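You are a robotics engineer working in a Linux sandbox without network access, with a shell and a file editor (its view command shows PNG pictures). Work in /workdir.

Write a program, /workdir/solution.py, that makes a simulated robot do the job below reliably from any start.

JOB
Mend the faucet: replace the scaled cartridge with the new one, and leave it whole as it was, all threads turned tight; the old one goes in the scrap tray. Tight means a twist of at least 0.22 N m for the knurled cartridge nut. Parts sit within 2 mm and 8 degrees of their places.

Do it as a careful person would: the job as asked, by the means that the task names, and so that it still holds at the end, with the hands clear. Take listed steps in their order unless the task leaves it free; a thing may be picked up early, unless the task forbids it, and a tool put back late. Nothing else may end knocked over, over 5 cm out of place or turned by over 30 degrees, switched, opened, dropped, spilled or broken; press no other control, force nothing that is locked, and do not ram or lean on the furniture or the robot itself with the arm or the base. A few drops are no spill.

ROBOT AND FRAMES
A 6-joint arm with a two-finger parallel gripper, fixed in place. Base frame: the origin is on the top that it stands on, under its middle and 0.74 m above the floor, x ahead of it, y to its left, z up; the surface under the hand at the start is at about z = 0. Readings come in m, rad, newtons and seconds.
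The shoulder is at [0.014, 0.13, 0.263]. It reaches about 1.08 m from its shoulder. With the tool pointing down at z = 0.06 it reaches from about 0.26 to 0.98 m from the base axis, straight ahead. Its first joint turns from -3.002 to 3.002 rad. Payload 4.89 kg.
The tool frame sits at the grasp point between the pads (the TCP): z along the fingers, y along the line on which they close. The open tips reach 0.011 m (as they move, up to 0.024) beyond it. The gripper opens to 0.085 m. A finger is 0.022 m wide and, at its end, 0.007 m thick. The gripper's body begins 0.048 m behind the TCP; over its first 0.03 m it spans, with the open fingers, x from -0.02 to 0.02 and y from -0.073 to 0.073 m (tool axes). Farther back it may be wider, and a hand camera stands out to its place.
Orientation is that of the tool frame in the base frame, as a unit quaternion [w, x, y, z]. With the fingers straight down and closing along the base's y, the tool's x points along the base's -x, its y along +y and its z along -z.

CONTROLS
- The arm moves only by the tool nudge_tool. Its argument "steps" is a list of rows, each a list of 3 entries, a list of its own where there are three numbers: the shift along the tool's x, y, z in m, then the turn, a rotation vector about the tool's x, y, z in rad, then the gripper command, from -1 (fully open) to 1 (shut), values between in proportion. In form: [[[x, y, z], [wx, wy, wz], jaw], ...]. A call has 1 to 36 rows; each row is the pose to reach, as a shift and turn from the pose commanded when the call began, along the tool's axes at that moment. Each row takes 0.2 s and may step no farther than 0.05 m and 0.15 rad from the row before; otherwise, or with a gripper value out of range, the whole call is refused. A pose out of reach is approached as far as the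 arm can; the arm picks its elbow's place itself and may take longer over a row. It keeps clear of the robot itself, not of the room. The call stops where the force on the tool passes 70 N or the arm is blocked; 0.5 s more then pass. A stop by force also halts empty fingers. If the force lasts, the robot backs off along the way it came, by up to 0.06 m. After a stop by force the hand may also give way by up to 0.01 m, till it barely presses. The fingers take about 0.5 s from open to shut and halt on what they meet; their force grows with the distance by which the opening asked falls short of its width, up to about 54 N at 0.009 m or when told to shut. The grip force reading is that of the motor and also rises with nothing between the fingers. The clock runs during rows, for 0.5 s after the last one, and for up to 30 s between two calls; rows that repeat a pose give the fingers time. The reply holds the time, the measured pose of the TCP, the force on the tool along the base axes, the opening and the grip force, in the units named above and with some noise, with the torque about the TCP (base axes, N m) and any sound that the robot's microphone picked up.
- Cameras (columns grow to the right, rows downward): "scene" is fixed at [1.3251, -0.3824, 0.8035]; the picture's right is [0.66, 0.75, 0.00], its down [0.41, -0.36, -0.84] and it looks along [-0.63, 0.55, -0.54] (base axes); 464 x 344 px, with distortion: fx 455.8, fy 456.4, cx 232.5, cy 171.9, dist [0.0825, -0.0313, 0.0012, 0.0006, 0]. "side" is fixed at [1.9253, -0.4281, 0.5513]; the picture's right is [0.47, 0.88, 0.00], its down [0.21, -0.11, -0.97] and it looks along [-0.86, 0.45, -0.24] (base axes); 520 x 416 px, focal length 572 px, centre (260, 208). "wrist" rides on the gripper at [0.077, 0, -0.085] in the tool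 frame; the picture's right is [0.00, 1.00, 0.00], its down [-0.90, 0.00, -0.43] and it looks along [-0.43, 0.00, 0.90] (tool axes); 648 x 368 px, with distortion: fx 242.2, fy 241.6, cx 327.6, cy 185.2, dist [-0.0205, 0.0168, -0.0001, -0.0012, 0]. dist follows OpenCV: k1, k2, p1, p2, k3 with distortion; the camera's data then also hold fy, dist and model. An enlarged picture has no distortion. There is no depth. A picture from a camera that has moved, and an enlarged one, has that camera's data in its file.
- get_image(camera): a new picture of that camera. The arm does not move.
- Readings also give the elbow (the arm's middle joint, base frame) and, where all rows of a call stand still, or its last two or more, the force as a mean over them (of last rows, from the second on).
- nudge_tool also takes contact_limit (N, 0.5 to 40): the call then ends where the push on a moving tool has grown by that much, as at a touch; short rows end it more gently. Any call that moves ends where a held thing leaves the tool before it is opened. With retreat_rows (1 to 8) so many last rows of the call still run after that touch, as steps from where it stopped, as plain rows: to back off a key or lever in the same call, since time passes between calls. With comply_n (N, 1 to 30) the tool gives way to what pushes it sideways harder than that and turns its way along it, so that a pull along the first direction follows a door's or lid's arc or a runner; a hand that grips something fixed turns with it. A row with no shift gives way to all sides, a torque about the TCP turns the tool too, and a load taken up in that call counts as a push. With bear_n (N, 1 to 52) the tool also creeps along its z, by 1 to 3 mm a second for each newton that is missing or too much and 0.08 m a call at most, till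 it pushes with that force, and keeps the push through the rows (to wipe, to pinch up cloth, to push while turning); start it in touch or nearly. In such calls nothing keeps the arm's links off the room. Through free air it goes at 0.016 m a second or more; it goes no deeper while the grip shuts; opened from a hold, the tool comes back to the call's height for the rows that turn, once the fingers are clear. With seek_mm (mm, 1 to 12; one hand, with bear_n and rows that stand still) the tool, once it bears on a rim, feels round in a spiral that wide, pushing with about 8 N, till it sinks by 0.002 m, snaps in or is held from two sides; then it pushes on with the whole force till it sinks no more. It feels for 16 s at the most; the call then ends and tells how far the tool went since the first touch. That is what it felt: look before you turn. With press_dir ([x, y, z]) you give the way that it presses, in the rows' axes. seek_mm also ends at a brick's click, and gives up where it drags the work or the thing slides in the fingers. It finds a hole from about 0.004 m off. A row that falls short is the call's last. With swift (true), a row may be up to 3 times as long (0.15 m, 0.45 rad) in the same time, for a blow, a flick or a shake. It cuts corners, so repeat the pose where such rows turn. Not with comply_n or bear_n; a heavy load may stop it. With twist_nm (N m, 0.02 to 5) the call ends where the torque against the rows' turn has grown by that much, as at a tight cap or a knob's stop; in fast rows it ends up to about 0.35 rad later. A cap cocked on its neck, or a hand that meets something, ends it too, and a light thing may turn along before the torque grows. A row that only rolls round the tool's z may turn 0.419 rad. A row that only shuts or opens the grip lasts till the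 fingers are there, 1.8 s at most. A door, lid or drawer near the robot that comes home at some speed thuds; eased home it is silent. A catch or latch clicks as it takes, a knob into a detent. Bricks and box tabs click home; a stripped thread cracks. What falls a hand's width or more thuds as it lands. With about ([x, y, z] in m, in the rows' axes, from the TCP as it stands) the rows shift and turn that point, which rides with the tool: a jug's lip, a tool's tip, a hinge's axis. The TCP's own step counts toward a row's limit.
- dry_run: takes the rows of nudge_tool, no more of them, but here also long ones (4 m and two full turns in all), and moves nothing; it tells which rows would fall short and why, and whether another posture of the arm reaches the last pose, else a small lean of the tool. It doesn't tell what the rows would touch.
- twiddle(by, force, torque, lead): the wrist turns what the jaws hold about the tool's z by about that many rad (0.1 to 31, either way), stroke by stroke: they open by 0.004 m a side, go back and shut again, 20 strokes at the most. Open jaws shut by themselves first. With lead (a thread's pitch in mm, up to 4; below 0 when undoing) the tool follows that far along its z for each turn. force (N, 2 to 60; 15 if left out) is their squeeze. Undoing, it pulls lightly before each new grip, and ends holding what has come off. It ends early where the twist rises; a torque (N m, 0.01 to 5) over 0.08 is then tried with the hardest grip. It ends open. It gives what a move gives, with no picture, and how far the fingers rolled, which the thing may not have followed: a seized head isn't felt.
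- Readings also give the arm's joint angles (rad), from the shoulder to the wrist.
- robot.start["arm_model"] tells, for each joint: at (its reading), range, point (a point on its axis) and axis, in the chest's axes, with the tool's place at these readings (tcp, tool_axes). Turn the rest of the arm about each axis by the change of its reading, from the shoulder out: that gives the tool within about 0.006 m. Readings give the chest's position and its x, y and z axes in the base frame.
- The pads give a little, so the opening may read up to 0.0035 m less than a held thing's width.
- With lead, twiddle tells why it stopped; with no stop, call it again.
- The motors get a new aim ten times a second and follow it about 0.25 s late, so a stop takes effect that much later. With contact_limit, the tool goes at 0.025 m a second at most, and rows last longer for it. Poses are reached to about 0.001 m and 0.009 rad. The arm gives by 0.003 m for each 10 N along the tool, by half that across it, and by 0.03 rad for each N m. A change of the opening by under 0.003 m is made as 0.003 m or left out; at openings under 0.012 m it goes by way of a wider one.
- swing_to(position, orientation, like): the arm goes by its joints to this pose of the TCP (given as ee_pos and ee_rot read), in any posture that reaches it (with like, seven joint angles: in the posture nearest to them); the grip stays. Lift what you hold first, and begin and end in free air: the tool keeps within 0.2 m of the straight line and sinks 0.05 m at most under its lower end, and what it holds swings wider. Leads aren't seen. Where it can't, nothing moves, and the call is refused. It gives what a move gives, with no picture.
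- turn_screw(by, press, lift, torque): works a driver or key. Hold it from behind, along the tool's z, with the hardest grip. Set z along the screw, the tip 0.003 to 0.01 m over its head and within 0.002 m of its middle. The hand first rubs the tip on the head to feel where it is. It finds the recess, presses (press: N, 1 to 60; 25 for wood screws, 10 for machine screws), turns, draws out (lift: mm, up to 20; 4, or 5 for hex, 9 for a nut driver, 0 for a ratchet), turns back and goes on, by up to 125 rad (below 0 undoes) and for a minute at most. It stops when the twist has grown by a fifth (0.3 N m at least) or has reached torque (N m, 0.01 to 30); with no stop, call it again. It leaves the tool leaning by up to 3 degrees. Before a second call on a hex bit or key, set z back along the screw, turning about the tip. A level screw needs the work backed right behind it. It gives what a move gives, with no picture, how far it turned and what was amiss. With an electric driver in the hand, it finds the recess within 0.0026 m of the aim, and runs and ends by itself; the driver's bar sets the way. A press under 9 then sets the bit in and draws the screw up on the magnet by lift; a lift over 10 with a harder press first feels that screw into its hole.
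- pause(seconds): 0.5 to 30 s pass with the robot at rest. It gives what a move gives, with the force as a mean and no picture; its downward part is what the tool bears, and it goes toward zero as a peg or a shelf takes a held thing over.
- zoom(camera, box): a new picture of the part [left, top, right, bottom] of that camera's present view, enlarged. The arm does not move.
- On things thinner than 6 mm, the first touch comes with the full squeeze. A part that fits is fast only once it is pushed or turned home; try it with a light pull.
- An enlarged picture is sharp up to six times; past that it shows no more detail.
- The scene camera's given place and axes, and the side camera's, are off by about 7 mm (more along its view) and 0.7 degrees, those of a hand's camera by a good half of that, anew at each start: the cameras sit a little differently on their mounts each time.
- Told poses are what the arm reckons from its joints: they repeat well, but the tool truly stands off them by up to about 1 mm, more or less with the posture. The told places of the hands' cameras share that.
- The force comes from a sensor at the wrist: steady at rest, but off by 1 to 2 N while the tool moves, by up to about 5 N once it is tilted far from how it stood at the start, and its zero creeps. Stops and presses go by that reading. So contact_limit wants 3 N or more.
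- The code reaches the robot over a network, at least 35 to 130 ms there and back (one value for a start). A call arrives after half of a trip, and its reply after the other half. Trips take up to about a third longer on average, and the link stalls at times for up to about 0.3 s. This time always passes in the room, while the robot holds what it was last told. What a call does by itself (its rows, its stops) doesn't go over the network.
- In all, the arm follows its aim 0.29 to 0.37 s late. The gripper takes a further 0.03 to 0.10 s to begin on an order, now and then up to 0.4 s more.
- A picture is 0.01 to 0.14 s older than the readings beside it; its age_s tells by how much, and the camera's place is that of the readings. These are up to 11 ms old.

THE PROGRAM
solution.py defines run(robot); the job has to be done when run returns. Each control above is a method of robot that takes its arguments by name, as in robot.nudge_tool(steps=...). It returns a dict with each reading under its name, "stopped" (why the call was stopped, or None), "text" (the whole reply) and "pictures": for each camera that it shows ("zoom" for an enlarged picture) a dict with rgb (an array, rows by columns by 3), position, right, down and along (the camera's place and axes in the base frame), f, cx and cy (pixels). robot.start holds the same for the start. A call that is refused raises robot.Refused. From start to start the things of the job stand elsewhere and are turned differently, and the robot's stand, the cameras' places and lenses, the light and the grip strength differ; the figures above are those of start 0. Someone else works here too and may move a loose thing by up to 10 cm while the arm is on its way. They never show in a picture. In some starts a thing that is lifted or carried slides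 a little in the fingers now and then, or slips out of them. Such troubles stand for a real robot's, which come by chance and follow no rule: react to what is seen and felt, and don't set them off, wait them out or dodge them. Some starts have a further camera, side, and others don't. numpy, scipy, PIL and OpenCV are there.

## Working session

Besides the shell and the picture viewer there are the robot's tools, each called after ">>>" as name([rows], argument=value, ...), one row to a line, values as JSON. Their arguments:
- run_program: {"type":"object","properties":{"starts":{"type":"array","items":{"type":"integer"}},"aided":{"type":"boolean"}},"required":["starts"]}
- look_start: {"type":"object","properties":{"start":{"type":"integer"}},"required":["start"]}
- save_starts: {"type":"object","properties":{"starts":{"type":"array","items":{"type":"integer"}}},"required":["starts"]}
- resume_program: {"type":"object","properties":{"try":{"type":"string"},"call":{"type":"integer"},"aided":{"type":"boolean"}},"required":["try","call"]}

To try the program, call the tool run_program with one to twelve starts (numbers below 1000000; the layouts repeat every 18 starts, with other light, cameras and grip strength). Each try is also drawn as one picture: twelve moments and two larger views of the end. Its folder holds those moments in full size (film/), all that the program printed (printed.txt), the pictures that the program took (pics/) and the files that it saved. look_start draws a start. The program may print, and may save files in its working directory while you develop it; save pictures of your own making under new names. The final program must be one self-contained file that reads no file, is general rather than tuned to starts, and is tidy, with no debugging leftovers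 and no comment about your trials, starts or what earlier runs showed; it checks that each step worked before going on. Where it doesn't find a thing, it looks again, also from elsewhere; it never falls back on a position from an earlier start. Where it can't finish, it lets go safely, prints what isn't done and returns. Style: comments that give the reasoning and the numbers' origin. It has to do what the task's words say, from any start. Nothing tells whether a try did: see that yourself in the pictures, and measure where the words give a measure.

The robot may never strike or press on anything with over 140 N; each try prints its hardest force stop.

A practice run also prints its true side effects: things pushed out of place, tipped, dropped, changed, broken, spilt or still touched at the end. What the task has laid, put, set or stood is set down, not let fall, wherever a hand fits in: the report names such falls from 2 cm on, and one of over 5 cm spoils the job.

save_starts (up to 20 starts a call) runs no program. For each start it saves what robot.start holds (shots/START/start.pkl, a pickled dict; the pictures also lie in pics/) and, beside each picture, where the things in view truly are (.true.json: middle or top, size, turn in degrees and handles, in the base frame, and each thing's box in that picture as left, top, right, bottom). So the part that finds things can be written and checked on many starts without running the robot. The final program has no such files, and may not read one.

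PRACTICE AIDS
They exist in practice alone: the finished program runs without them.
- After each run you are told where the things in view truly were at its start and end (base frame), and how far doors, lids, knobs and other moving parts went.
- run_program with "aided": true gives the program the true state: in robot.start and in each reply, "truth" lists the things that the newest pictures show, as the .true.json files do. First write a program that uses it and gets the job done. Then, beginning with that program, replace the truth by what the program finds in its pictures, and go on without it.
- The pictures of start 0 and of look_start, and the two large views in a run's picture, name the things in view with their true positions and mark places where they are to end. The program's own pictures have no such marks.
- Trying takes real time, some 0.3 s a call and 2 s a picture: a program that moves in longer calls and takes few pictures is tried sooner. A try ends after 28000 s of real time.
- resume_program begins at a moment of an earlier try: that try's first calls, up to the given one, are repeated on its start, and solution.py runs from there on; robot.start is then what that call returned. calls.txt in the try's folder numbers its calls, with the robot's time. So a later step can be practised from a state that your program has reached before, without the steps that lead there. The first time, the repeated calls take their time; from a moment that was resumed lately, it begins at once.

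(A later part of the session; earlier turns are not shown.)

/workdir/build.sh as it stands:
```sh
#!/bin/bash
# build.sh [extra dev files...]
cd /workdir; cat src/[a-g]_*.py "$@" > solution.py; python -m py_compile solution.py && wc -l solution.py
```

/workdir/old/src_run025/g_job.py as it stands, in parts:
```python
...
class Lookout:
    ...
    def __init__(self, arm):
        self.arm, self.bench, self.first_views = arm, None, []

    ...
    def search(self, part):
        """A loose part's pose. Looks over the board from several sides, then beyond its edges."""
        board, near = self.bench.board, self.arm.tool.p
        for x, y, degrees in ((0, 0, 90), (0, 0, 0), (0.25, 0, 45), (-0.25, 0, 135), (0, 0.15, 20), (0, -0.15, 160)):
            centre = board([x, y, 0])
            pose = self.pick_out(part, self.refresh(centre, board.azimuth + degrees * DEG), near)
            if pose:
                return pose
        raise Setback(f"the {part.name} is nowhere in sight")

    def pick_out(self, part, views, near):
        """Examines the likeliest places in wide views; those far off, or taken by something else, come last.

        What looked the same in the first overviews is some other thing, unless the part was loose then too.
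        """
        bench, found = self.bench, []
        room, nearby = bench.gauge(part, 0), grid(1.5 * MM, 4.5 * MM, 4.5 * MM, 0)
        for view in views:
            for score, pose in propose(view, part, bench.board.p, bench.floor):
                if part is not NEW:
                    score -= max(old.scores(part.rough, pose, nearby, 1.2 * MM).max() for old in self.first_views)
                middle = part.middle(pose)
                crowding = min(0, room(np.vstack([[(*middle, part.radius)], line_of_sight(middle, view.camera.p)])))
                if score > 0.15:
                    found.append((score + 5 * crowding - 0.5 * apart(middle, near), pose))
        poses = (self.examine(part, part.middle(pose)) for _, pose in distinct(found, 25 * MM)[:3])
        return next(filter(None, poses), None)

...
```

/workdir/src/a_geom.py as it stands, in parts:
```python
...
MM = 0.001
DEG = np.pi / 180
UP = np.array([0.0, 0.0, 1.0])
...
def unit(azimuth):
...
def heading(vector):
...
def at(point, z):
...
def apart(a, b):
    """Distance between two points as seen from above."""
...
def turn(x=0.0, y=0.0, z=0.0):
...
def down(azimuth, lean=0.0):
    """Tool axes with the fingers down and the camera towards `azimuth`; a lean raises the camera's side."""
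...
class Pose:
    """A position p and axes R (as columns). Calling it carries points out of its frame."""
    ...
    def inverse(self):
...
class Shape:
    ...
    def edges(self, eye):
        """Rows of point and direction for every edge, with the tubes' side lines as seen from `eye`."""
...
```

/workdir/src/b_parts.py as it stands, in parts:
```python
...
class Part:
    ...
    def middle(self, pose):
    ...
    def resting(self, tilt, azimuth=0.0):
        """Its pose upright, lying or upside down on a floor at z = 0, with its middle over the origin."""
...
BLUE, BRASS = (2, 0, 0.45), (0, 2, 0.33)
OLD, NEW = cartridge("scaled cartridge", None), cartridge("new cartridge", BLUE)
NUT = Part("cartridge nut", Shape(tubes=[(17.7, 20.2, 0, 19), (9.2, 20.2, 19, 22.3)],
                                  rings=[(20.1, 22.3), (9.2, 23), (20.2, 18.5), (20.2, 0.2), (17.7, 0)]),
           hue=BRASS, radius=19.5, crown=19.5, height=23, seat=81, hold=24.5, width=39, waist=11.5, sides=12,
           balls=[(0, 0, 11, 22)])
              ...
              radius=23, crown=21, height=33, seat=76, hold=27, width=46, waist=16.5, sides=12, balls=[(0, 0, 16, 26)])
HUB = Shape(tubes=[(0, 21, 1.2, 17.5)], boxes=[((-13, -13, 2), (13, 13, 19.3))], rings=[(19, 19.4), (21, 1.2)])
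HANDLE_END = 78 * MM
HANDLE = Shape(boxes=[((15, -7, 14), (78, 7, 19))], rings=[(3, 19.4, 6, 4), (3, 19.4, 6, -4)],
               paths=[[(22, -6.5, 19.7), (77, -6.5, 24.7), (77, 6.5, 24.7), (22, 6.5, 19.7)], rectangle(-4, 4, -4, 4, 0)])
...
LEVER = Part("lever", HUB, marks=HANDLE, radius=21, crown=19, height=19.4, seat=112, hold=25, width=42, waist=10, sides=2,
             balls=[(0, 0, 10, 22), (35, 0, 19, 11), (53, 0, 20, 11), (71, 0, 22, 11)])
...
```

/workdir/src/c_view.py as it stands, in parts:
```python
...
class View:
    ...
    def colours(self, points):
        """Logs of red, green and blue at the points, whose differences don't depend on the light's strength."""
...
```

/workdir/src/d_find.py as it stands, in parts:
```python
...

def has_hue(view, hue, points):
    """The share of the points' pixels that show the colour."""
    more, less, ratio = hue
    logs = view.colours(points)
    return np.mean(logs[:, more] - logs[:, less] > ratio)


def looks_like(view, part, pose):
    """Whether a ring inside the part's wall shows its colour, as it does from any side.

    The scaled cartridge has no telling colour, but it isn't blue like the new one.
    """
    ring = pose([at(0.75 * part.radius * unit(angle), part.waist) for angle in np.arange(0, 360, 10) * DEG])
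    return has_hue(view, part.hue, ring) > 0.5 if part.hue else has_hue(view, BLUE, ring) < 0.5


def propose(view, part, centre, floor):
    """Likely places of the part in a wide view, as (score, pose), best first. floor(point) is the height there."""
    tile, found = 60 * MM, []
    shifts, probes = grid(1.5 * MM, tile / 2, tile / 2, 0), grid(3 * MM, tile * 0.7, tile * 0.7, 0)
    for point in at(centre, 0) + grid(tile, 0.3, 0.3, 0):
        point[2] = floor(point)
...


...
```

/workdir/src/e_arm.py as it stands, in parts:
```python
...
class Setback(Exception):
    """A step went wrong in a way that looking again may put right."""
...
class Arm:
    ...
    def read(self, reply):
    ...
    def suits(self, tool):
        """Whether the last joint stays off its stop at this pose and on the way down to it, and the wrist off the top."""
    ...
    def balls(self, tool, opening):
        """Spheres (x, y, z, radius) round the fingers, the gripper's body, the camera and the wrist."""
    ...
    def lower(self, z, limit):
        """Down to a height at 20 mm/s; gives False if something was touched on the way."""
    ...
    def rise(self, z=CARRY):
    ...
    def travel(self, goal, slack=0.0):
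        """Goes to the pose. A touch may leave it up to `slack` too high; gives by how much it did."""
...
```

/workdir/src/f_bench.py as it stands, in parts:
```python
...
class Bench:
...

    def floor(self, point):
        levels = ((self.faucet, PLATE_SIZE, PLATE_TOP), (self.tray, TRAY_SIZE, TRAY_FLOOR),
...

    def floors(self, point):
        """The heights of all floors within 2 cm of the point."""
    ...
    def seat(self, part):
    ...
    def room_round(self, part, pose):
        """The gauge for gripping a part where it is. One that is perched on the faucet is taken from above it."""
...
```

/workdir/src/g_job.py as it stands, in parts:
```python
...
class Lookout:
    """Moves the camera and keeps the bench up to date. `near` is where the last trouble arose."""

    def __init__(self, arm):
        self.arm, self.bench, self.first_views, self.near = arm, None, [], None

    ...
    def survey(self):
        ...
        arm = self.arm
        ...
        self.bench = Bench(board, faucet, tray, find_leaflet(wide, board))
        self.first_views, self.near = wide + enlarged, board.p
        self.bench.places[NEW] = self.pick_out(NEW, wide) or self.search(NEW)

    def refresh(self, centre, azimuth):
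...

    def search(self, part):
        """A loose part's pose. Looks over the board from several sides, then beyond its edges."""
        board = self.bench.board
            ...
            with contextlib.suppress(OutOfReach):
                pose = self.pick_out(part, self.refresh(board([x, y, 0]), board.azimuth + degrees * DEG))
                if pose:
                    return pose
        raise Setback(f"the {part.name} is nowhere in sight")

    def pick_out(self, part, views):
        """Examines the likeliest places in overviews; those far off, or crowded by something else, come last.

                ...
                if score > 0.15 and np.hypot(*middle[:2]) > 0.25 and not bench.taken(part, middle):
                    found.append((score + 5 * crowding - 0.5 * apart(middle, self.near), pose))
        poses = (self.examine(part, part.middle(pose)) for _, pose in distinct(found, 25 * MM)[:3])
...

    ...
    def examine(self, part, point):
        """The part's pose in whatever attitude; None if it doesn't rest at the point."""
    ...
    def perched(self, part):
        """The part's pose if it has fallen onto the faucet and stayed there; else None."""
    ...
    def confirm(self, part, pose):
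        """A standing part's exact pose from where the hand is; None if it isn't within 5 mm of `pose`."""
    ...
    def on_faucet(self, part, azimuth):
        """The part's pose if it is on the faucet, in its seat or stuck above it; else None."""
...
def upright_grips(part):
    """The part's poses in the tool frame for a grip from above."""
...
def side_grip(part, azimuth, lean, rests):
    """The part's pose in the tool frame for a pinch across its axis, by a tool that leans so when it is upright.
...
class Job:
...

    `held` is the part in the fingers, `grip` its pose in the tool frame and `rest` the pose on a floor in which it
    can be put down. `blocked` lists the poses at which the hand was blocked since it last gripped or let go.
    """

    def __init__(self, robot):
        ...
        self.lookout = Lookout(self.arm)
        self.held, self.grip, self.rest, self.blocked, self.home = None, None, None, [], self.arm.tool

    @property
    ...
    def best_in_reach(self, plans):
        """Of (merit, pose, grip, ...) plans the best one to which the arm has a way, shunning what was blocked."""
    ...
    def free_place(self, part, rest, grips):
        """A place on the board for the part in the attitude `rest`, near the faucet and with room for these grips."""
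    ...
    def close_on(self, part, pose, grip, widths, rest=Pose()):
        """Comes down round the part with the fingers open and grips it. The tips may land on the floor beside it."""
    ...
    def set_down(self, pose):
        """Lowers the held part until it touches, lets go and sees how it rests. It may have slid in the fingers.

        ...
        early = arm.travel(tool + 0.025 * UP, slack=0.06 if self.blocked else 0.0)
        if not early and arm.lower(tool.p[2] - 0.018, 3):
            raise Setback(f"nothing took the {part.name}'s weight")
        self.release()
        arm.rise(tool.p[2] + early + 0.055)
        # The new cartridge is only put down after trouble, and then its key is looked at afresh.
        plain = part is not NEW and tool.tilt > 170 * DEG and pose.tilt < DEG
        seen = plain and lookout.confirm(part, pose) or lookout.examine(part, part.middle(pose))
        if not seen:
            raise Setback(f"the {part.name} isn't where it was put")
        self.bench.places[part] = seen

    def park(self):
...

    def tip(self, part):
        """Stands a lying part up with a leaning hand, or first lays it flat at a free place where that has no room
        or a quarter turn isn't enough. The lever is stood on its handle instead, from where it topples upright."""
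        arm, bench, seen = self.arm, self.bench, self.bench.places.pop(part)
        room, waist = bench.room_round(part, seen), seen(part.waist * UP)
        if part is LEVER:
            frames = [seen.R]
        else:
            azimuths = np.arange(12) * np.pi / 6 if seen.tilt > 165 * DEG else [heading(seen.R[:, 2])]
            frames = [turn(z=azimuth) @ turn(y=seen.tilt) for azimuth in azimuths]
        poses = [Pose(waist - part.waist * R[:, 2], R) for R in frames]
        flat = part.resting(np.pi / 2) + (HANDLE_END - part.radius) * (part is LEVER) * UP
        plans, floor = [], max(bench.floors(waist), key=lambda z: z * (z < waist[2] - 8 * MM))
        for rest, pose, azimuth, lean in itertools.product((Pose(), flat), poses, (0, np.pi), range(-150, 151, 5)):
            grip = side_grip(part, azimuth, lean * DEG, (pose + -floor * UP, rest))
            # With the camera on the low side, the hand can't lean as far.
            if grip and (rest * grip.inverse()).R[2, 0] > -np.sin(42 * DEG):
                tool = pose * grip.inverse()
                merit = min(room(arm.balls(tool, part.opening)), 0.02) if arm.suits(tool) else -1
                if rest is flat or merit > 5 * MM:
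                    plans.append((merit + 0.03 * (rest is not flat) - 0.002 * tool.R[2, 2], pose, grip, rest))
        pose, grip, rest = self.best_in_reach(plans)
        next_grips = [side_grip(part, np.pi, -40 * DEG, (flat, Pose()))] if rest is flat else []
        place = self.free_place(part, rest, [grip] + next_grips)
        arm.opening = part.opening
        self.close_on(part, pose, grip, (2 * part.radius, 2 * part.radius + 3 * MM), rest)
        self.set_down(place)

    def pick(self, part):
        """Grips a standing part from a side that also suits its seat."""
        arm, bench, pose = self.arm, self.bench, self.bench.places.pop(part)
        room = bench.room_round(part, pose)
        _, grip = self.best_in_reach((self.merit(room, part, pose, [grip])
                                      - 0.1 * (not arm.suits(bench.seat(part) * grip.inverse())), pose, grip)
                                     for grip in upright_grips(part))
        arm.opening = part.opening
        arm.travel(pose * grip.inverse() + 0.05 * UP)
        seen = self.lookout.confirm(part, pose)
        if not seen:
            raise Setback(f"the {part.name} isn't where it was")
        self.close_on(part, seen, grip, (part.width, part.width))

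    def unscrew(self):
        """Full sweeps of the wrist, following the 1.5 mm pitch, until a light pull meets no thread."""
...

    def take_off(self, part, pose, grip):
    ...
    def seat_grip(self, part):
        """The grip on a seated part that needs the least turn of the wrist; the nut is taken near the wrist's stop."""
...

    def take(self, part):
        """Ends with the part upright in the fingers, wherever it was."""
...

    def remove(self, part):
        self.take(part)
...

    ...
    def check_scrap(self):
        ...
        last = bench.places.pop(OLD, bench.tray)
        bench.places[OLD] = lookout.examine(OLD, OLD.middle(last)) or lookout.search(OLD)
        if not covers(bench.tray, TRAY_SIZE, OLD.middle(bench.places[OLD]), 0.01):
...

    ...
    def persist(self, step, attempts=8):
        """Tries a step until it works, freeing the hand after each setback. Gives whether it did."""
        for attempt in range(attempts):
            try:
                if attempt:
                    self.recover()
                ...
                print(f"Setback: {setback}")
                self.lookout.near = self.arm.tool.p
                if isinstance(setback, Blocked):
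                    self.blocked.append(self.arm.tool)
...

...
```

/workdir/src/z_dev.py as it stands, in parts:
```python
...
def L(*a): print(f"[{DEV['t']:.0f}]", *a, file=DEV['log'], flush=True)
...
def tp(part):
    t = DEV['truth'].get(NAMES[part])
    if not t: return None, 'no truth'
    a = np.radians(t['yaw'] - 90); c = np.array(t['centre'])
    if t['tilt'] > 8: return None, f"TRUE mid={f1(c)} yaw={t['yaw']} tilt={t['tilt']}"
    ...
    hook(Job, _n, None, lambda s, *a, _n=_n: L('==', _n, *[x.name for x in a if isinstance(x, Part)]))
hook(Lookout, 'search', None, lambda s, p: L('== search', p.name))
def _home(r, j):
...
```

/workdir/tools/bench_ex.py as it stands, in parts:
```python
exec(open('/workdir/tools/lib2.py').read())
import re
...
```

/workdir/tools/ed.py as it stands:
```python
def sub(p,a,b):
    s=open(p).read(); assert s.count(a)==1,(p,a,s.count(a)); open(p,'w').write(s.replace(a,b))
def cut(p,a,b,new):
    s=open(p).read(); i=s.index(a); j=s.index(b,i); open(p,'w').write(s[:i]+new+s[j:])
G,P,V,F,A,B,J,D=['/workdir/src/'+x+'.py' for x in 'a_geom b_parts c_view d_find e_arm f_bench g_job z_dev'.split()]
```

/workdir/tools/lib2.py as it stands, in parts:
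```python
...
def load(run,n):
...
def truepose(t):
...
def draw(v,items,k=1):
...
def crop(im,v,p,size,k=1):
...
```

```bash
cd /workdir; cat > /tmp/e2.py <<'EOF'
import sys; sys.path.insert(0,'/workdir/tools')
from ed import *
sub(P,"boxes=[((-13, -13, 2), (13, 13, 19.3))], rings=[(19, 19.4), (21, 1.2)])","boxes=[((-13, -13, 2), (13, 13, 19.3))],\n            rings=[(19, 19.4), (21, 1.2), (19.7, 0)])")
sub(P,"((15, -7, 14), (78, 7, 19))","((15, -6, 14), (76, 6, 19))")
cut(F,"def has_hue(","def propose(",'''def has_hue(view, hue, points):
    """The share of the points' pixels that show the colour. Highlights show none, and are left out."""
    more, less, ratio = hue
    logs = view.colours(points)
    coloured = logs[:, more] - logs[:, less] > ratio
    return coloured.sum() / max(np.sum(coloured | (logs[:, more] < np.log(250))), 0.2 * len(points))


def looks_like(view, part, pose):
    """Whether rings inside the part's wall show its colour, as they do from any side.

    The scaled cartridge has no telling colour, but it isn't blue like the new one.
    """
    rings = pose([at(0.75 * part.radius * unit(angle * DEG), part.waist + z * MM)
                  for angle in range(0, 360, 15) for z in (-6, 0, 6)])
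    return has_hue(view, part.hue, rings) > 0.5 if part.hue else has_hue(view, BLUE, rings) < 0.5


''')
sub(J,''' `near` is where the last trouble arose."""''','"""')
sub(J,"self.arm, self.bench, self.first_views, self.near = arm, None, [], None","self.arm, self.bench, self.first_views = arm, None, []")
sub(J,'''        self.first_views, self.near = wide + enlarged, board.p
        self.bench.places[NEW] = self.pick_out(NEW, wide) or self.search(NEW)
''','''        self.first_views = wide + enlarged
        self.bench.note(NEW, self.pick_out(NEW, wide, board.p) or self.search(NEW, board.p))
''')
sub(B,'''    def floor(self, point):''','''    def note(self, part, pose):
        if not pose:
            raise Setback(f"the {part.name} isn't to be seen")
        self.places[part] = pose

    def floor(self, point):''')
sub(J,'''    def search(self, part):
        """A loose part's pose. Looks over the board from several sides, then beyond its edges."""''','''    def search(self, part, near):
        """A loose part's pose, or None. Looks over the board from several sides, then beyond its edges."""''')
sub(J,"board.azimuth + degrees * DEG))\n","board.azimuth + degrees * DEG), near)\n")
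sub(J,'''        raise Setback(f"the {part.name} is nowhere in sight")\n''','        return None\n')
sub(J,"def pick_out(self, part, views):","def pick_out(self, part, views, near):")
sub(J,"apart(middle, self.near)","apart(middle, near)")
sub(J,'''    can be put down. `blocked` lists the poses at which the hand was blocked since it last gripped or let go.
''','''    can be put down. `blocked` lists the poses at which the hand was blocked since it last gripped or let go, and
    `trouble` is where it was at the present step's last setback.
''')
sub(J,'''        self.held, self.grip, self.rest, self.blocked, self.home = None, None, None, [], self.arm.tool
''','''        self.held = self.grip = self.rest = self.trouble = None
        self.blocked, self.home = [], self.arm.tool
''')
sub(J,'''        if not early and arm.lower(tool.p[2] - 0.018, 3):
            raise''','''        if not early and arm.lower(0, 3):
            raise''')
sub(J,"        arm.rise(tool.p[2] + early + 0.055)\n","        arm.rise(max(tool.p[2], arm.tool.p[2]) + 0.055)\n")
sub(J,'''        seen = plain and lookout.confirm(part, pose) or lookout.examine(part, part.middle(pose))
        if not seen:
            raise Setback(f"the {part.name} isn't where it was put")
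        self.bench.places[part] = seen
''','''        self.bench.note(part, plain and lookout.confirm(part, pose) or lookout.examine(part, part.middle(pose)))
''')
cut(J,"    def tip(self","    def unscrew(",'''    def tip(self, part):
        """Turns a fallen part a quarter turn towards upright with a leaning hand, and puts it at a free place.

        Where the hand has no room for that, the part is only moved. The lever comes to stand on its handle, from
        where it topples upright.
        """
        arm, bench, seen = self.arm, self.bench, self.bench.places.pop(part)
        room, waist = bench.room_round(part, seen), seen(part.waist * UP)
        floor = max(bench.floors(waist), key=lambda z: z * (z < waist[2] - 8 * MM))
        azimuths = np.arange(12) * np.pi / 6 if seen.tilt > 165 * DEG else [heading(seen.R[:, 2])]
        frames = [seen.R] if part is LEVER else [turn(z=azimuth) @ turn(y=seen.tilt) for azimuth in azimuths]
        poses = [Pose(waist - part.waist * R[:, 2], R) for R in frames]
        rests = Pose(), part.resting(np.pi / 2) + (part is LEVER) * (HANDLE_END - part.radius) * UP, part.resting(np.pi)
        plans = []
        for rest, pose, azimuth, lean in itertools.product(rests, poses, (0, np.pi), range(-180, 180, 5)):
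            grip = side_grip(part, azimuth, lean * DEG, (pose + -floor * UP, rest))
            # With the camera on the low side, the hand can't lean as far.
            if grip and (rest * grip.inverse()).R[2, 0] > -np.sin(42 * DEG):
                tool = pose * grip.inverse()
                merit = min(room(arm.balls(tool, part.opening)), 0.02) if arm.suits(tool) else -1
                progress = 0.02 * (np.pi - rest.tilt) * (merit > 5 * MM)
                plans.append((merit + progress - 0.002 * tool.R[2, 2], pose, grip, rest))
        pose, grip, rest = self.best_in_reach(plans)
        next_grips = [side_grip(part, np.pi, 50 * DEG - rest.tilt, [rest])] if rest.tilt else []
        place = self.free_place(part, rest, [grip] + next_grips)
        arm.opening = part.opening
        self.close_on(part, pose, grip, (2 * part.radius, 2 * part.radius + 3 * MM), rest)
        self.set_down(place)

    def pick(self, part):
        """Grips a standing part from a side that also suits its seat."""
        arm, bench, pose = self.arm, self.bench, self.bench.places.pop(part)
        room = bench.room_round(part, pose)
        _, grip = self.best_in_reach((self.merit(room, part, pose, [grip])
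                                      - 0.1 * (not arm.suits(bench.seat(part) * grip.inverse())), pose, grip)
                                     for grip in upright_grips(part))
        arm.opening = part.opening
        arm.travel(pose * grip.inverse() + 0.05 * UP)
        # Close by the faucet the part may be hidden from here, and is then looked at from a free side.
        seen = self.lookout.confirm(part, pose) or self.lookout.examine(part, part.middle(pose))
        if not seen or apart(seen.p, pose.p) > 8 * MM or seen.tilt > 12 * DEG:
            bench.note(part, seen)
            raise Setback(f"the {part.name} has moved")
        seen = Pose(seen.p, turn(z=seen.azimuth if part.keyed else pose.azimuth))
        self.close_on(part, seen, grip, (part.width, part.width))

''')
cut(J,"    def take(self","    def remove(",'''    def locate(self, part, azimuth):
        """The pose of a part whose place isn't known. The faucet is looked at first unless trouble arose elsewhere."""
        lookout, faucet = self.lookout, self.bench.faucet.p
        near = faucet if self.trouble is None else self.trouble
        looks = [lambda: lookout.on_faucet(part, azimuth) or lookout.perched(part), lambda: lookout.search(part, near)]
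        if apart(near, faucet) > 0.07 or self.blocked:
            looks.reverse()
        return looks[0]() or looks[1]()

    def take(self, part):
        """Ends with the part upright in the fingers, wherever it was."""
        arm, bench = self.arm, self.bench
        if self.held is part:
            return
        if part not in bench.places:
            grip, arm.opening = self.seat_grip(part), part.opening
            pose = self.locate(part, (bench.seat(part) * grip.inverse()).azimuth)
            if pose and apart(pose.p, bench.faucet.p) < 3 * MM and pose.tilt < 8 * DEG:
                self.take_off(part, Pose(at(bench.faucet.p, pose.p[2]), bench.faucet.R), grip)
                return
            bench.note(part, pose)
        for _ in range(5):
            if bench.places[part].tilt < 12 * DEG:
                self.pick(part)
                return
            self.tip(part)
        raise Setback(f"the {part.name} won't stand")

''')
sub(J,"        bench.places[OLD] = lookout.examine(OLD, OLD.middle(last)) or lookout.search(OLD)","        bench.note(OLD, lookout.examine(OLD, OLD.middle(last)) or lookout.search(OLD, last.p))")
sub(J,"                self.lookout.near = self.arm.tool.p\n","                self.trouble = self.arm.tool.p\n")
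sub(J,'''        for attempt in range(attempts):
            try:
                if attempt:''','''        self.trouble = None
        for attempt in range(attempts):
            try:
                if attempt:''')
sub(D,"lambda s, p: L('== search', p.name)","lambda s, p, n: L('== search', p.name)")
EOF
python /tmp/e2.py; ./build.sh src/z_dev.py src/y_drop.py
cat > /tmp/t.py <<'EOF'
exec(open('/workdir/tools/bench_ex.py').read().split("if __name__")[0])
# hue check on all ONFAUCET sleeve views and examined nuts / new
res={}
for d in sorted(glob.glob('/workdir/runs/02[5678]_*')):
    t=open(d+'/log.txt').read(); run=d.split('/')[-1]; pic=0
    for l in t.split('\n'):
        m=re.search(r'pic (\d+)',l)
        if m: pic=int(m[1])
        if re.search('ONFAUCET (sleeve|cartridge nut)',l):
            try: v=load(run,pic)
            except Exception: continue
            b=v.truth.get('mixer faucet body'); n=v.truth.get('knurled cartridge nut'); s=v.truth.get('faucet sleeve')
            if not b: continue
            f=truepose(b); on=lambda x: bool(x) and apart(x['centre'],f.p)<.005 and x['centre'][2]<.112
            k='sleeve' if on(s) else 'nut' if on(n) else None
            if k:
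                pose=f+NUT.seat*UP
                rings = pose([at(0.75 * NUT.radius * unit(angle * DEG), NUT.waist + z * MM) for angle in range(0, 360, 15) for z in (-6, 0, 6)])
                res.setdefault(k,[]).append((round(float(has_hue(v,BRASS,rings)),2),run,pic))
print('nut',len(res['nut']),sorted(res['nut'])[:10]); print('sleeve',len(res['sleeve']),sorted(res['sleeve'])[-5:])
EOF
timeout 500 python /tmp/t.py
```

```text
1690 solution.py
nut 84 [(0.12, '028_start71', 40), (0.12, '028_start73', 14), (0.15, '027_start56', 136), (0.25, '027_start65', 12), (0.25, '028_start78', 70), (0.29, '027_start57', 12), (0.33, '028_start74', 14), (0.56, '028_start66', 34), (0.62, '028_start66', 31), (0.65, '028_start66', 32)]
sleeve 55 [(0.24, '026_start122', 11), (0.24, '027_start55', 11), (0.24, '028_start75', 29), (0.26, '027_start58', 11), (0.26, '028_start66', 13)]
```

```bash
cd /workdir; cat > /tmp/v.py <<'EOF'
exec(open('/workdir/tools/lib2.py').read())
ims=[]
for run,n in (('028_start71',40),('028_start73',14),('027_start65',12),('028_start74',14),('028_start78',70)):
    v=load(run,n); f=truepose(v.truth['mixer faucet body']); print(run,n,[(k,t['centre'],t['tilt']) for k,t in v.truth.items() if 'sleeve' in k])
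    ims.append(cv2.resize(crop(draw(v,[],2),v,f.p+.09*UP,.09,2),(250,250)))
cv2.imwrite('view/a.png',np.hstack(ims)[...,::-1])
EOF
python /tmp/v.py
```

```text
028_start71 40 [('faucet sleeve', [0.354, 0.165, 0.123], 34)]
028_start73 14 [('faucet sleeve', [0.485, 0.238, 0.123], 38)]
027_start65 12 [('faucet sleeve', [0.424, 0.297, 0.124], 36)]
028_start74 14 [('faucet sleeve', [0.359, 0.164, 0.123], 38)]
028_start78 70 [('faucet sleeve', [0.395, 0.163, 0.124], 37)]
```

View /workdir/view/a.png

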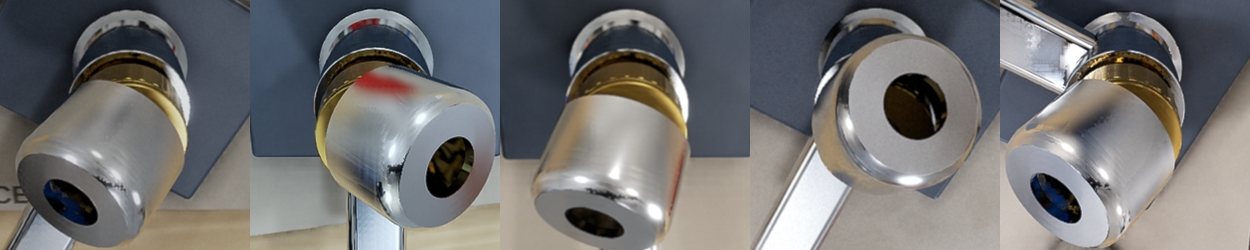

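```bash
cd /workdir; python - <<'EOF'
import sys; sys.path.insert(0,'/workdir/tools')
from ed import *
sub(F,"return has_hue(view, part.hue, rings) > 0.5 if part.hue else has_hue(view, BLUE, rings) < 0.5","return has_hue(view, part.hue, rings) > 0.4 if part.hue else has_hue(view, BLUE, rings) < 0.4")
EOF
./build.sh src/z_dev.py src/y_drop.py; rm -rf old/src_run029; cp -r src old/src_run029; df -h /workdir | tail -1; du -sh runs
```

```text
1690 solution.py
/dev/vda        252G  6.7G   75G   9% /
5.2G	runs
```

>>> run_program(starts=[66,70,74,78,79,80,81,82,83,84,85,88], aided=true)

```text
start 66: the program ran to its end; ended at 894 s after 520 calls; force stops 0; side effects: none; picture: runs/029_start66/film.png
truly, at the start (base frame, m): mixer faucet body middle [0.322, -0.496, 0.057], turned 116.0 degrees; new cartridge middle [0.187, -0.375, 0.041], turned -43.0 degrees; faucet sleeve middle [0.293, -0.511, 0.105], turned 116.0 degrees; mixer faucet lever middle [0.318, -0.498, 0.137], turned 116.0 degrees; mixer scrap top [0.326, -0.257, 0.016], turned 104.0 degrees; mesh strainer middle [0.45, -0.11, 0.01], turned 81.0 degrees; scrap tray middle [0.326, -0.257, 0.023], turned 104.0 degrees; beige work board middle [0.307, -0.431, 0.006], turned 104.0 degrees
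truly, at the end (base frame, m): mixer faucet body middle [0.321, -0.497, 0.057], turned 116.0 degrees; new cartridge middle [0.291, -0.509, 0.107], turned 115.0 degrees; faucet sleeve middle [0.292, -0.511, 0.105], turned -120.0 degrees; mixer faucet lever middle [0.318, -0.499, 0.137], turned 116.0 degrees; scaled cartridge middle [0.322, -0.257, 0.045], turned 165.0 degrees; mixer scrap top [0.326, -0.257, 0.016], turned 104.0 degrees; mesh strainer middle [0.45, -0.11, 0.01], turned 81.0 degrees; scrap tray middle [0.326, -0.257, 0.023], turned 104.0 degrees
Setback: test
Setback: test
Setback: test
Setback: the lever isn't to be seen
Setback: the part slipped out of the fingers
The faucet is mended.

start 70: the program ran to its end; ended at 795 s after 491 calls; force stops 0; side effects: none; picture: runs/029_start70/film.png
truly, at the start (base frame, m): mixer faucet body middle [0.324, 0.214, 0.057], turned 7.0 degrees; new cartridge middle [0.638, 0.286, 0.041], turned -94.0 degrees; faucet sleeve middle [0.321, 0.246, 0.105], turned 7.0 degrees; mixer faucet lever middle [0.324, 0.218, 0.137], turned 7.0 degrees; mixer scrap top [0.574, 0.192, 0.016], turned 178.0 degrees; faucet leaflet middle [0.32, 0.529, 0.133], turned 4.0 degrees; beige work board middle [0.422, 0.203, 0.006], turned 1.0 degrees
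truly, at the end (base frame, m): mixer faucet body middle [0.324, 0.214, 0.057], turned 7.0 degrees; new cartridge middle [0.441, 0.312, 0.026], turned -45.0 degrees; knurled cartridge nut middle [0.484, 0.106, 0.024], turned 95.0 degrees; faucet sleeve middle [0.403, 0.105, 0.029], turned 141.0 degrees; mixer faucet lever middle [0.462, 0.253, 0.025], turned -2.0 degrees; scaled cartridge middle [0.576, 0.194, 0.045], turned 30.0 degrees; mixer scrap top [0.574, 0.193, 0.016], turned 179.0 degrees; faucet leaflet middle [0.32, 0.529, 0.133], turned 4.0 degrees; beige work board middle [0.422, 0.203, 0.006], turned 1.0 degrees
Setback: test
Setback: test
Setback: test
Setback: the hand touched something on its way down
Setback: the hand touched something on its way down
Setback: the hand touched something on its way down
Setback: the hand touched something on its way down
Setback: the hand touched something on its way down
Setback: the hand touched something on its way down
Setback: the hand touched something on its way down
Not done: put the new cartridge in; screw the nut tight; put the sleeve back; put the lever back; check the scrap tray

start 74: the program ran to its end; ended at 1220 s after 787 calls; force stops 0; side effects: none; picture: runs/029_start74/film.png
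truly, at the start (base frame, m): mixer faucet body middle [0.378, 0.122, 0.057], turned 25.0 degrees; new cartridge middle [0.616, 0.184, 0.041], turned 104.0 degrees; faucet sleeve middle [0.364, 0.152, 0.105], turned 25.0 degrees; mixer faucet lever middle [0.376, 0.126, 0.137], turned 25.0 degrees; mixer scrap top [0.617, 0.054, 0.016], turned 115.0 degrees; beige work board middle [0.457, 0.122, 0.006], turned -16.0 degrees; scrap tray middle [0.617, 0.054, 0.023], turned 115.0 degrees; faucet leaflet middle [0.455, 0.471, 0.133], turned 9.0 degrees
truly, at the end (base frame, m): mixer faucet body middle [0.378, 0.122, 0.057], turned 25.0 degrees; new cartridge middle [0.366, 0.153, 0.107], turned 25.0 degrees; faucet sleeve middle [0.364, 0.152, 0.105], turned -177.0 degrees; mixer faucet lever middle [0.376, 0.126, 0.137], turned 25.0 degrees; scaled cartridge middle [0.619, 0.055, 0.045], turned 24.0 degrees; mixer scrap top [0.617, 0.054, 0.016], turned 115.0 degrees; beige work board middle [0.457, 0.122, 0.006], turned -16.0 degrees; scrap tray middle [0.617, 0.054, 0.023], turned 115.0 degrees
Setback: test
Setback: test
Setback: test
Setback: the hand has no way to the place
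Setback: a pose is out of reach
Setback: the hand touched something on its way down
Setback: the hand touched something on its way down
Setback: the hand touched something on its way down
The faucet is mended.

start 78: the program ran to its end; ended at 1313 s after 780 calls; force stops 0; side effects: none; picture: runs/029_start78/film.png
truly, at the start (base frame, m): mixer faucet body middle [0.382, 0.138, 0.057], turned -4.0 degrees; new cartridge middle [0.666, 0.202, 0.041], turned 71.0 degrees; faucet sleeve middle [0.385, 0.171, 0.105], turned -4.0 degrees; mixer faucet lever middle [0.382, 0.143, 0.137], turned -4.0 degrees; mixer scrap top [0.616, 0.068, 0.016], turned -8.0 degrees; beige work board middle [0.461, 0.15, 0.006], turned -8.0 degrees; scrap tray middle [0.616, 0.068, 0.023], turned -8.0 degrees; faucet leaflet middle [0.471, 0.473, 0.133], turned 7.0 degrees
truly, at the end (base frame, m): mixer faucet body middle [0.382, 0.138, 0.057], turned -4.0 degrees; new cartridge middle [0.386, 0.171, 0.107], turned -4.0 degrees; faucet sleeve middle [0.384, 0.171, 0.105], turned 87.0 degrees; mixer faucet lever middle [0.383, 0.143, 0.137], turned -3.0 degrees; scaled cartridge middle [0.619, 0.067, 0.045], turned -9.0 degrees; mixer scrap top [0.616, 0.068, 0.016], turned -8.0 degrees; beige work board middle [0.461, 0.149, 0.006], turned -8.0 degrees; scrap tray middle [0.616, 0.068, 0.023], turned -8.0 degrees; faucet leaflet middle [0.471, 0.473, 0.133], turned 7.0 degrees
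Setback: test
Setback: the fingers didn't close on the lever
Setback: test
Setback: the hand touched something on its way down
Setback: test
Setback: the fingers didn't close on the lever
The faucet is mended.

start 79: the program ran to its end; ended at 1071 s after 591 calls; force stops 0; side effects: none; picture: runs/029_start79/film.png
truly, at the start (base frame, m): mixer faucet body middle [0.466, 0.273, 0.057], turned 8.0 degrees; new cartridge middle [0.594, 0.375, 0.041], turned -91.0 degrees; faucet sleeve middle [0.462, 0.305, 0.105], turned 8.0 degrees; mixer faucet lever middle [0.466, 0.277, 0.137], turned 8.0 degrees; mixer scrap top [0.67, 0.228, 0.016], turned 2.0 degrees
truly, at the end (base frame, m): mixer faucet body middle [0.466, 0.273, 0.057], turned 9.0 degrees; new cartridge middle [0.463, 0.306, 0.107], turned 8.0 degrees; faucet sleeve middle [0.461, 0.306, 0.105], turned 129.0 degrees; mixer faucet lever middle [0.467, 0.278, 0.137], turned 11.0 degrees; scaled cartridge middle [0.671, 0.228, 0.045], turned 3.0 degrees; mixer scrap top [0.67, 0.228, 0.016], turned 2.0 degrees
Setback: test
Setback: the hand touched something on its way down
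Setback: the part slipped out of the fingers
Setback: test
Setback: the part slipped out of the fingers
Setback: test
The faucet is mended.

start 80: the program ran to its end; ended at 3026 s after 1816 calls; force stops 0; side effects: none; picture: runs/029_start80/film.png
truly, at the start (base frame, m): mixer faucet body middle [0.418, 0.229, 0.057], turned 42.0 degrees; new cartridge middle [0.556, 0.296, 0.041], turned 173.0 degrees; faucet sleeve middle [0.397, 0.254, 0.105], turned 42.0 degrees; mixer faucet lever middle [0.415, 0.233, 0.137], turned 42.0 degrees; mixer scrap top [0.651, 0.219, 0.016], turned -21.0 degrees; mesh strainer middle [0.79, 0.05, 0.01], turned -9.0 degrees; scrap tray middle [0.651, 0.219, 0.023], turned -21.0 degrees
truly, at the end (base frame, m): mixer faucet body middle [0.418, 0.229, 0.057], turned 42.0 degrees; new cartridge middle [0.556, 0.296, 0.041], turned 173.0 degrees; knurled cartridge nut middle [0.457, 0.192, 0.09], turned 158.0 degrees; faucet sleeve middle [0.384, 0.115, 0.029], turned -150.0 degrees; mixer faucet lever middle [0.262, 0.285, 0.025], turned 0.0 degrees; scaled cartridge middle [0.397, 0.255, 0.107], turned 42.0 degrees; mixer scrap top [0.651, 0.219, 0.016], turned -21.0 degrees; mesh strainer middle [0.79, 0.05, 0.01], turned -9.0 degrees; scrap tray middle [0.651, 0.219, 0.023], turned -21.0 degrees
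Setback: test
Setback: the cartridge nut isn't to be seen
Setback: the cartridge nut isn't to be seen
Setback: the cartridge nut isn't to be seen
Setback: the cartridge nut isn't to be seen
Setback: the cartridge nut isn't to be seen
Setback: the cartridge nut isn't to be seen
Setback: the cartridge nut isn't to be seen
Not done: unscrew the nut; put the scaled cartridge in the scrap tray; put the new cartridge in; screw the nut tight; put the sleeve back; put the lever back; check the scrap tray

start 81: the program ran to its end; ended at 793 s after 481 calls; force stops 0; side effects: none; picture: runs/029_start81/film.png
truly, at the start (base frame, m): mixer faucet body middle [0.404, 0.131, 0.057], turned -18.0 degrees; new cartridge middle [0.452, 0.303, 0.041], turned 90.0 degrees; faucet sleeve middle [0.414, 0.162, 0.105], turned -18.0 degrees; mixer faucet lever middle [0.405, 0.135, 0.137], turned -18.0 degrees; mixer scrap top [0.582, 0.272, 0.016], turned -141.0 degrees; mesh strainer middle [0.74, 0.0, 0.01], turned -9.0 degrees
truly, at the end (base frame, m): mixer faucet body middle [0.404, 0.131, 0.057], turned -18.0 degrees; new cartridge middle [0.416, 0.162, 0.107], turned -18.0 degrees; faucet sleeve middle [0.414, 0.162, 0.105], turned 110.0 degrees; mixer faucet lever middle [0.405, 0.136, 0.137], turned -19.0 degrees; scaled cartridge middle [0.583, 0.273, 0.045], turned -21.0 degrees; mixer scrap top [0.583, 0.272, 0.016], turned -141.0 degrees; mesh strainer middle [0.74, 0.0, 0.01], turned -9.0 degrees
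Setback: test
Setback: the part slipped out of the fingers
Setback: test
Setback: test
The faucet is mended.

start 82: the program ran to its end; ended at 448 s after 263 calls; force stops 0; side effects: none; picture: runs/029_start82/film.png
truly, at the start (base frame, m): mixer faucet body middle [0.339, -0.523, 0.057], turned 107.0 degrees; new cartridge middle [0.314, -0.227, 0.041], turned -114.0 degrees; faucet sleeve middle [0.308, -0.532, 0.105], turned 107.0 degrees; mixer faucet lever middle [0.335, -0.524, 0.137], turned 107.0 degrees; mixer scrap top [0.434, -0.296, 0.016], turned 83.0 degrees; faucet leaflet middle [0.017, -0.488, 0.133], turned 95.0 degrees
truly, at the end (base frame, m): mixer faucet body middle [0.339, -0.523, 0.057], turned 107.0 degrees; new cartridge middle [0.314, -0.227, 0.041], turned -114.0 degrees; faucet sleeve middle [0.308, -0.532, 0.105], turned 107.0 degrees; mixer faucet lever middle [0.329, -0.419, 0.025], turned 113.0 degrees; scaled cartridge middle [0.307, -0.53, 0.107], turned 107.0 degrees; mixer scrap top [0.434, -0.296, 0.016], turned 83.0 degrees; faucet leaflet middle [0.017, -0.488, 0.133], turned 95.0 degrees
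Setback: test
Setback: the hand touched something on its way down
Setback: the hand touched something on its way down
Setback: the hand touched something on its way down
Setback: the hand touched something on its way down
Setback: the hand touched something on its way down
Setback: the hand touched something on its way down
Setback: the hand touched something on its way down
Not done: take the lever off; take the sleeve off; unscrew the nut; put the scaled cartridge in the scrap tray; put the new cartridge in; screw the nut tight; put the sleeve back; put the lever back; check the scrap tray

start 83: the program ran to its end; ended at 1882 s after 1214 calls; force stops 0; side effects: none; picture: runs/029_start83/film.png
truly, at the start (base frame, m): mixer faucet body middle [0.431, 0.275, 0.057], turned 3.0 degrees; new cartridge middle [0.624, 0.336, 0.041], turned -123.0 degrees; faucet sleeve middle [0.43, 0.308, 0.105], turned 3.0 degrees; mixer faucet lever middle [0.431, 0.279, 0.137], turned 3.0 degrees; mixer scrap top [0.635, 0.228, 0.016], turned 9.0 degrees; faucet leaflet middle [0.474, 0.598, 0.133], turned -1.0 degrees; beige work board middle [0.463, 0.263, 0.006], turned 9.0 degrees
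truly, at the end (base frame, m): mixer faucet body middle [0.431, 0.275, 0.057], turned 3.0 degrees; new cartridge middle [0.652, 0.335, 0.041], turned -120.0 degrees; knurled cartridge nut middle [0.622, 0.345, 0.024], turned -109.0 degrees; faucet sleeve middle [0.355, 0.185, 0.029], turned 120.0 degrees; mixer faucet lever middle [0.278, 0.267, 0.025], turned 0.0 degrees; scaled cartridge middle [0.43, 0.307, 0.107], turned 3.0 degrees; mixer scrap top [0.707, 0.238, 0.016], turned 5.0 degrees; faucet leaflet middle [0.474, 0.598, 0.133], turned -1.0 degrees
Setback: test
Setback: the fingers didn't close on the cartridge nut
Setback: the cartridge nut isn't to be seen
Setback: the cartridge nut isn't to be seen
Setback: the fingers didn't close on the cartridge nut
Setback: the part slipped out of the fingers
Setback: the cartridge nut isn't to be seen
Setback: the cartridge nut isn't to be seen
Not done: unscrew the nut; put the scaled cartridge in the scrap tray; put the new cartridge in; screw the nut tight; put the sleeve back; put the lever back; check the scrap tray

start 84: the program ran to its end; ended at 2503 s after 1816 calls; force stops 0; side effects: mixer nut on the floor; picture: runs/029_start84/film.png
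truly, at the start (base frame, m): mixer faucet body middle [0.322, -0.496, 0.057], turned 116.0 degrees; new cartridge middle [0.188, -0.375, 0.041], turned -43.0 degrees; faucet sleeve middle [0.293, -0.511, 0.105], turned 116.0 degrees; mixer faucet lever middle [0.318, -0.498, 0.137], turned 116.0 degrees; mixer scrap top [0.326, -0.256, 0.016], turned 104.0 degrees; beige work board middle [0.307, -0.431, 0.006], turned 104.0 degrees; faucet leaflet middle [-0.043, -0.483, 0.133], turned 85.0 degrees; scrap tray middle [0.326, -0.256, 0.023], turned 104.0 degrees
truly, at the end (base frame, m): mixer faucet body middle [0.321, -0.496, 0.057], turned 116.0 degrees; new cartridge middle [0.187, -0.375, 0.041], turned -43.0 degrees; faucet sleeve middle [0.258, -0.647, 0.029], turned 145.0 degrees; mixer faucet lever middle [0.422, -0.613, 0.025], turned 90.0 degrees; scaled cartridge middle [0.291, -0.509, 0.107], turned 118.0 degrees; mixer scrap top [0.326, -0.256, 0.016], turned 104.0 degrees; beige work board middle [0.307, -0.431, 0.006], turned 104.0 degrees; faucet leaflet middle [-0.043, -0.483, 0.133], turned 85.0 degrees; scrap tray middle [0.326, -0.256, 0.023], turned 104.0 degrees
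Setback: test
Setback: test
Setback: the cartridge nut isn't to be seen
Setback: the cartridge nut isn't to be seen
Setback: the cartridge nut isn't to be seen
Setback: the cartridge nut isn't to be seen
Setback: the cartridge nut isn't to be seen
Setback: the cartridge nut isn't to be seen
Setback: the cartridge nut isn't to be seen
Not done: unscrew the nut; put the scaled cartridge in the scrap tray; put the new cartridge in; screw the nut tight; put the sleeve back; put the lever back; check the scrap tray

start 85: the program ran to its end; ended at 930 s after 532 calls; force stops 0; side effects: none; picture: runs/029_start85/film.png
truly, at the start (base frame, m): mixer faucet body middle [0.38, 0.273, 0.057], turned -16.0 degrees; new cartridge middle [0.519, 0.423, 0.041], turned 43.0 degrees; faucet sleeve middle [0.389, 0.304, 0.105], turned -16.0 degrees; mixer faucet lever middle [0.381, 0.277, 0.137], turned -16.0 degrees; mixer scrap top [0.654, 0.304, 0.016], turned 175.0 degrees; faucet leaflet middle [0.427, 0.585, 0.133], turned 8.0 degrees
truly, at the end (base frame, m): mixer faucet body middle [0.38, 0.273, 0.057], turned -16.0 degrees; new cartridge middle [0.39, 0.304, 0.107], turned -16.0 degrees; faucet sleeve middle [0.389, 0.305, 0.105], turned -14.0 degrees; mixer faucet lever middle [0.381, 0.277, 0.137], turned -15.0 degrees; scaled cartridge middle [0.656, 0.303, 0.045], turned -6.0 degrees; mixer scrap top [0.654, 0.304, 0.016], turned 175.0 degrees; faucet leaflet middle [0.427, 0.585, 0.133], turned 8.0 degrees; beige work board middle [0.453, 0.284, 0.006], turned 0.0 degrees
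Setback: test
Setback: the fingers didn't close on the lever
Setback: test
Setback: test
The faucet is mended.

start 88: the program ran to its end; ended at 811 s after 409 calls; force stops 0; side effects: mixer old cartridge was dropped, not set down; picture: runs/029_start88/film.png
truly, at the start (base frame, m): mixer faucet body middle [0.324, 0.214, 0.057], turned 7.0 degrees; new cartridge middle [0.638, 0.286, 0.041], turned -94.0 degrees; faucet sleeve middle [0.321, 0.246, 0.105], turned 7.0 degrees; mixer faucet lever middle [0.324, 0.218, 0.137], turned 7.0 degrees; mixer scrap top [0.574, 0.192, 0.016], turned 178.0 degrees
truly, at the end (base frame, m): mixer faucet body middle [0.323, 0.214, 0.057], turned 6.0 degrees; new cartridge middle [0.638, 0.286, 0.041], turned -94.0 degrees; knurled cartridge nut middle [0.542, 0.306, 0.024], turned -144.0 degrees; faucet sleeve middle [0.461, 0.14, 0.029], turned -12.0 degrees; mixer faucet lever middle [0.462, 0.257, 0.025], turned 0.0 degrees; scaled cartridge middle [0.397, 0.142, 0.026], turned -43.0 degrees; mixer scrap top [0.574, 0.192, 0.016], turned 178.0 degrees
Setback: test
Setback: the hand touched something on its way down
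Setback: the hand touched something on its way down
Setback: the hand touched something on its way down
Setback: the hand touched something on its way down
Setback: the hand touched something on its way down
Setback: the hand touched something on its way down
Setback: the hand touched something on its way down
Not done: put the scaled cartridge in the scrap tray; put the new cartridge in; screw the nut tight; put the sleeve back; put the lever back; check the scrap tray
```

```bash
cd /workdir; for s in 70 88 82; do echo ---- $s; python tools/story.py 029_start$s | tac | awk '{print} /DROPPED/{exit}' | tac | head -16 | cut -c1-150; grep -B3 "SETBACK in travel" runs/029_start$s/log.txt | head -9 | cut -c1-130; done
```

```text
---- 70
497 DROPPED new c. on 0.04 (346 216 199)
497 !! fit test
501 ONF#49 new c. 0.27 None TRUE mid=(441 312 26) yaw=-45 tilt=90
507 EX 0.21#51 PERCH new c. (320 245 135) -> None TRUE mid=(441 312 26) yaw=-45 tilt=90
507 == search new c.
529 EX 0.68#57 new c. (440 311 24) -> (461 333 25) az=-44 tilt=90 mid=(440 312 25) TRUE mid=(441 312 26) yaw=-45 tilt=90
529 == tip new c.
529 PLACE new c. (647 291 24) az=150 tilt=90 15
549 !! travel the hand touched something on its way down
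552 == search new c.
569 EX 0.60#63 new c. (443 317 41) -> (461 332 25) az=-44 tilt=90 mid=(440 312 24) TRUE mid=(441 312 26) yaw=-45 tilt=90
569 == tip new c.
569 PLACE new c. (647 291 24) az=150 tilt=90 18
588 !! travel the hand touched something on its way down
590 == search new c.
609 EX 0.68#69 new c. (443 317 41) -> (461 332 24) az=135 tilt=89 mid=(440 312 25) TRUE mid=(441 312 26) yaw=-45 tilt=90
[540]     p=(457.6 329.0 199.8) az=-135 ln=49 q7=-0.18 F=(0.5 1.6 -0.6) T=(-0.15 0.07 0.11) gap=38.8
[548]     p=(458.5 329.4 58.3) az=-135 ln=49 q7=-0.18 F=(0.6 1.9 -0.8) T=(-0.23 0.09 0.15) gap=38.8
[549]     p=(458.3 329.0 49.9) az=-135 ln=49 q7=-0.18 F=(0.5 2.1 -1.6) T=(-0.31 0.15 0.13) gap=38.8 TOUCH
[549] !! SETBACK in travel the hand touched something on its way down
--
[578]     p=(453.6 325.3 199.8) az=45 ln=34 q7=2.90 F=(0.4 0.9 -1.0) T=(-0.16 0.09 0.07) gap=38.8
[586]     p=(454.2 325.5 56.9) az=45 ln=34 q7=2.90 F=(0.6 1.4 -1.0) T=(-0.24 0.10 0.10) gap=38.8
[588]     p=(454.2 325.6 51.8) az=45 ln=34 q7=2.90 F=(1.0 0.9 -1.6) T=(-0.19 0.21 0.01) gap=38.8 TOUCH
[588] !! SETBACK in travel the hand touched something on its way down
---- 88
195 DROPPED scaled c. off 0.015 (334 242 200)
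195 !! scrap test
199 ONF#18 scaled c. 0.19 None TRUE mid=(395 143 26) yaw=-43 tilt=90
205 EX 0.26#20 PERCH scaled c. (320 247 135) -> None TRUE mid=(395 143 26) yaw=-43 tilt=90
205 == search scaled c.
.270 EX 0.50#28 scaled c. (387 130 41) -> (415 165 24) az=-43 tilt=90 mid=(395 144 24) TRUE mid=(395 143 26) yaw=-43 tilt=90
270 == tip scaled c.
270 PLACE scaled c. (489 131 24) az=-60 tilt=90 12
286 !! travel the hand touched something on its way down
288 == search scaled c.
333 EX 0.47#34 scaled c. (384 129 41) -> (416 164 24) az=-43 tilt=90 mid=(396 143 24) TRUE mid=(396 142 26) yaw=-43 tilt=90
333 == tip scaled c.
333 PLACE scaled c. (489 131 24) az=-60 tilt=90 9
351 !! travel the hand touched something on its way down
354 == search scaled c.
..420 EX 0.50#44 scaled c. (393 147 24) -> (416 164 23) az=-43 tilt=90 mid=(396 143 23) TRUE mid=(397 142 26) yaw=-43 tilt=90
[270] PLACE scaled cartridge (489.4 131.6 24.5) az=-60.0 tilt=90.0 12
[278]     p=(398.6 148.3 200.3) az=-134 ln=10 q7=-0.86 F=(1.1 -0.1 0.8) T=(-0.03 0.19 0.04) gap=38.9
[286]     p=(399.8 148.3 66.2) az=-134 ln=11 q7=-0.86 F=(1.1 0.0 2.4) T=(-0.01 0.13 0.03) gap=38.9 TOUCH
[286] !! SETBACK in travel the hand touched something on its way down
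--
[333] PLACE scaled cartridge (489.4 131.6 24.5) az=-60.0 tilt=90.0 9
[343]     p=(398.6 146.5 199.6) az=46 ln=15 q7=2.23 F=(1.5 -0.1 0.7) T=(-0.03 0.25 0.06) gap=38.9
[351]     p=(399.9 146.3 65.2) az=46 ln=16 q7=2.23 F=(1.3 0.2 2.9) T=(-0.09 0.23 0.05) gap=38.9 TOUCH
[351] !! SETBACK in travel the hand touched something on its way down
---- 82
57 DROPPED lever off 0.025 (297 -509 200)
57 !! park test
60 ONF#12 lever 0.26 None TRUE (302 -430 12) az=23 tilt=0 truetilt=0
66 EX 0.10#14 PERCH lever (307 -532 135) -> None TRUE (302 -430 12) az=23 tilt=0 truetilt=0
66 == search lever
102 EX 0.75#20 lever (302 -430 21) -> (302 -430 12) az=22 tilt=0 ERR (-0 -0 -0) -0 truetilt=0
102 == pick lever
118 !! travel the hand touched something on its way down
121 == search lever
153 EX 0.84#27 lever (302 -430 21) -> (302 -430 12) az=23 tilt=0 ERR (0 -0 -0) 0 truetilt=0
153 == pick lever
169 !! travel the hand touched something on its way down
171 == search lever
204 EX 0.82#34 lever (302 -430 21) -> (302 -430 12) az=23 tilt=2 ERR (-0 -0 0) 0 truetilt=0
204 == pick lever
221 !! travel the hand touched something on its way down
[114] CONFIRM lever (302.5 -430.2 12.0) az=22.2 tilt=0.0 ERR (-0.3 -0.1 -0.0) -0.8 truetilt=0
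[115]     p=(302.0 -429.9 87.0) az=-158 ln=0 q7=-1.72 F=(0.4 -0.6 -0.5) T=(0.09 0.06 0.01) gap=55.5
[118]     p=(302.2 -429.7 49.6) az=-158 ln=0 q7=-1.72 F=(0.1 1.4 0.6) T=(0.02 0.08 -0.01) gap=55.5 TOUCH
[118] !! SETBACK in travel the hand touched something on its way down
--
[164] CONFIRM lever (302.7 -429.8 12.0) az=23.7 tilt=0.0 ERR (-0.0 0.3 -0.0) 0.7 truetilt=0
[166]     p=(303.1 -430.0 87.0) az=24 ln=0 q7=1.40 F=(0.8 -0.1 0.4) T=(0.02 0.12 0.02) gap=56.7
[169]     p=(303.6 -430.3 49.4) az=24 ln=0 q7=1.40 F=(0.9 0.4 1.4) T=(-0.09 0.08 0.03) gap=56.7 TOUCH
[169] !! SETBACK in travel the hand touched something on its way down
```

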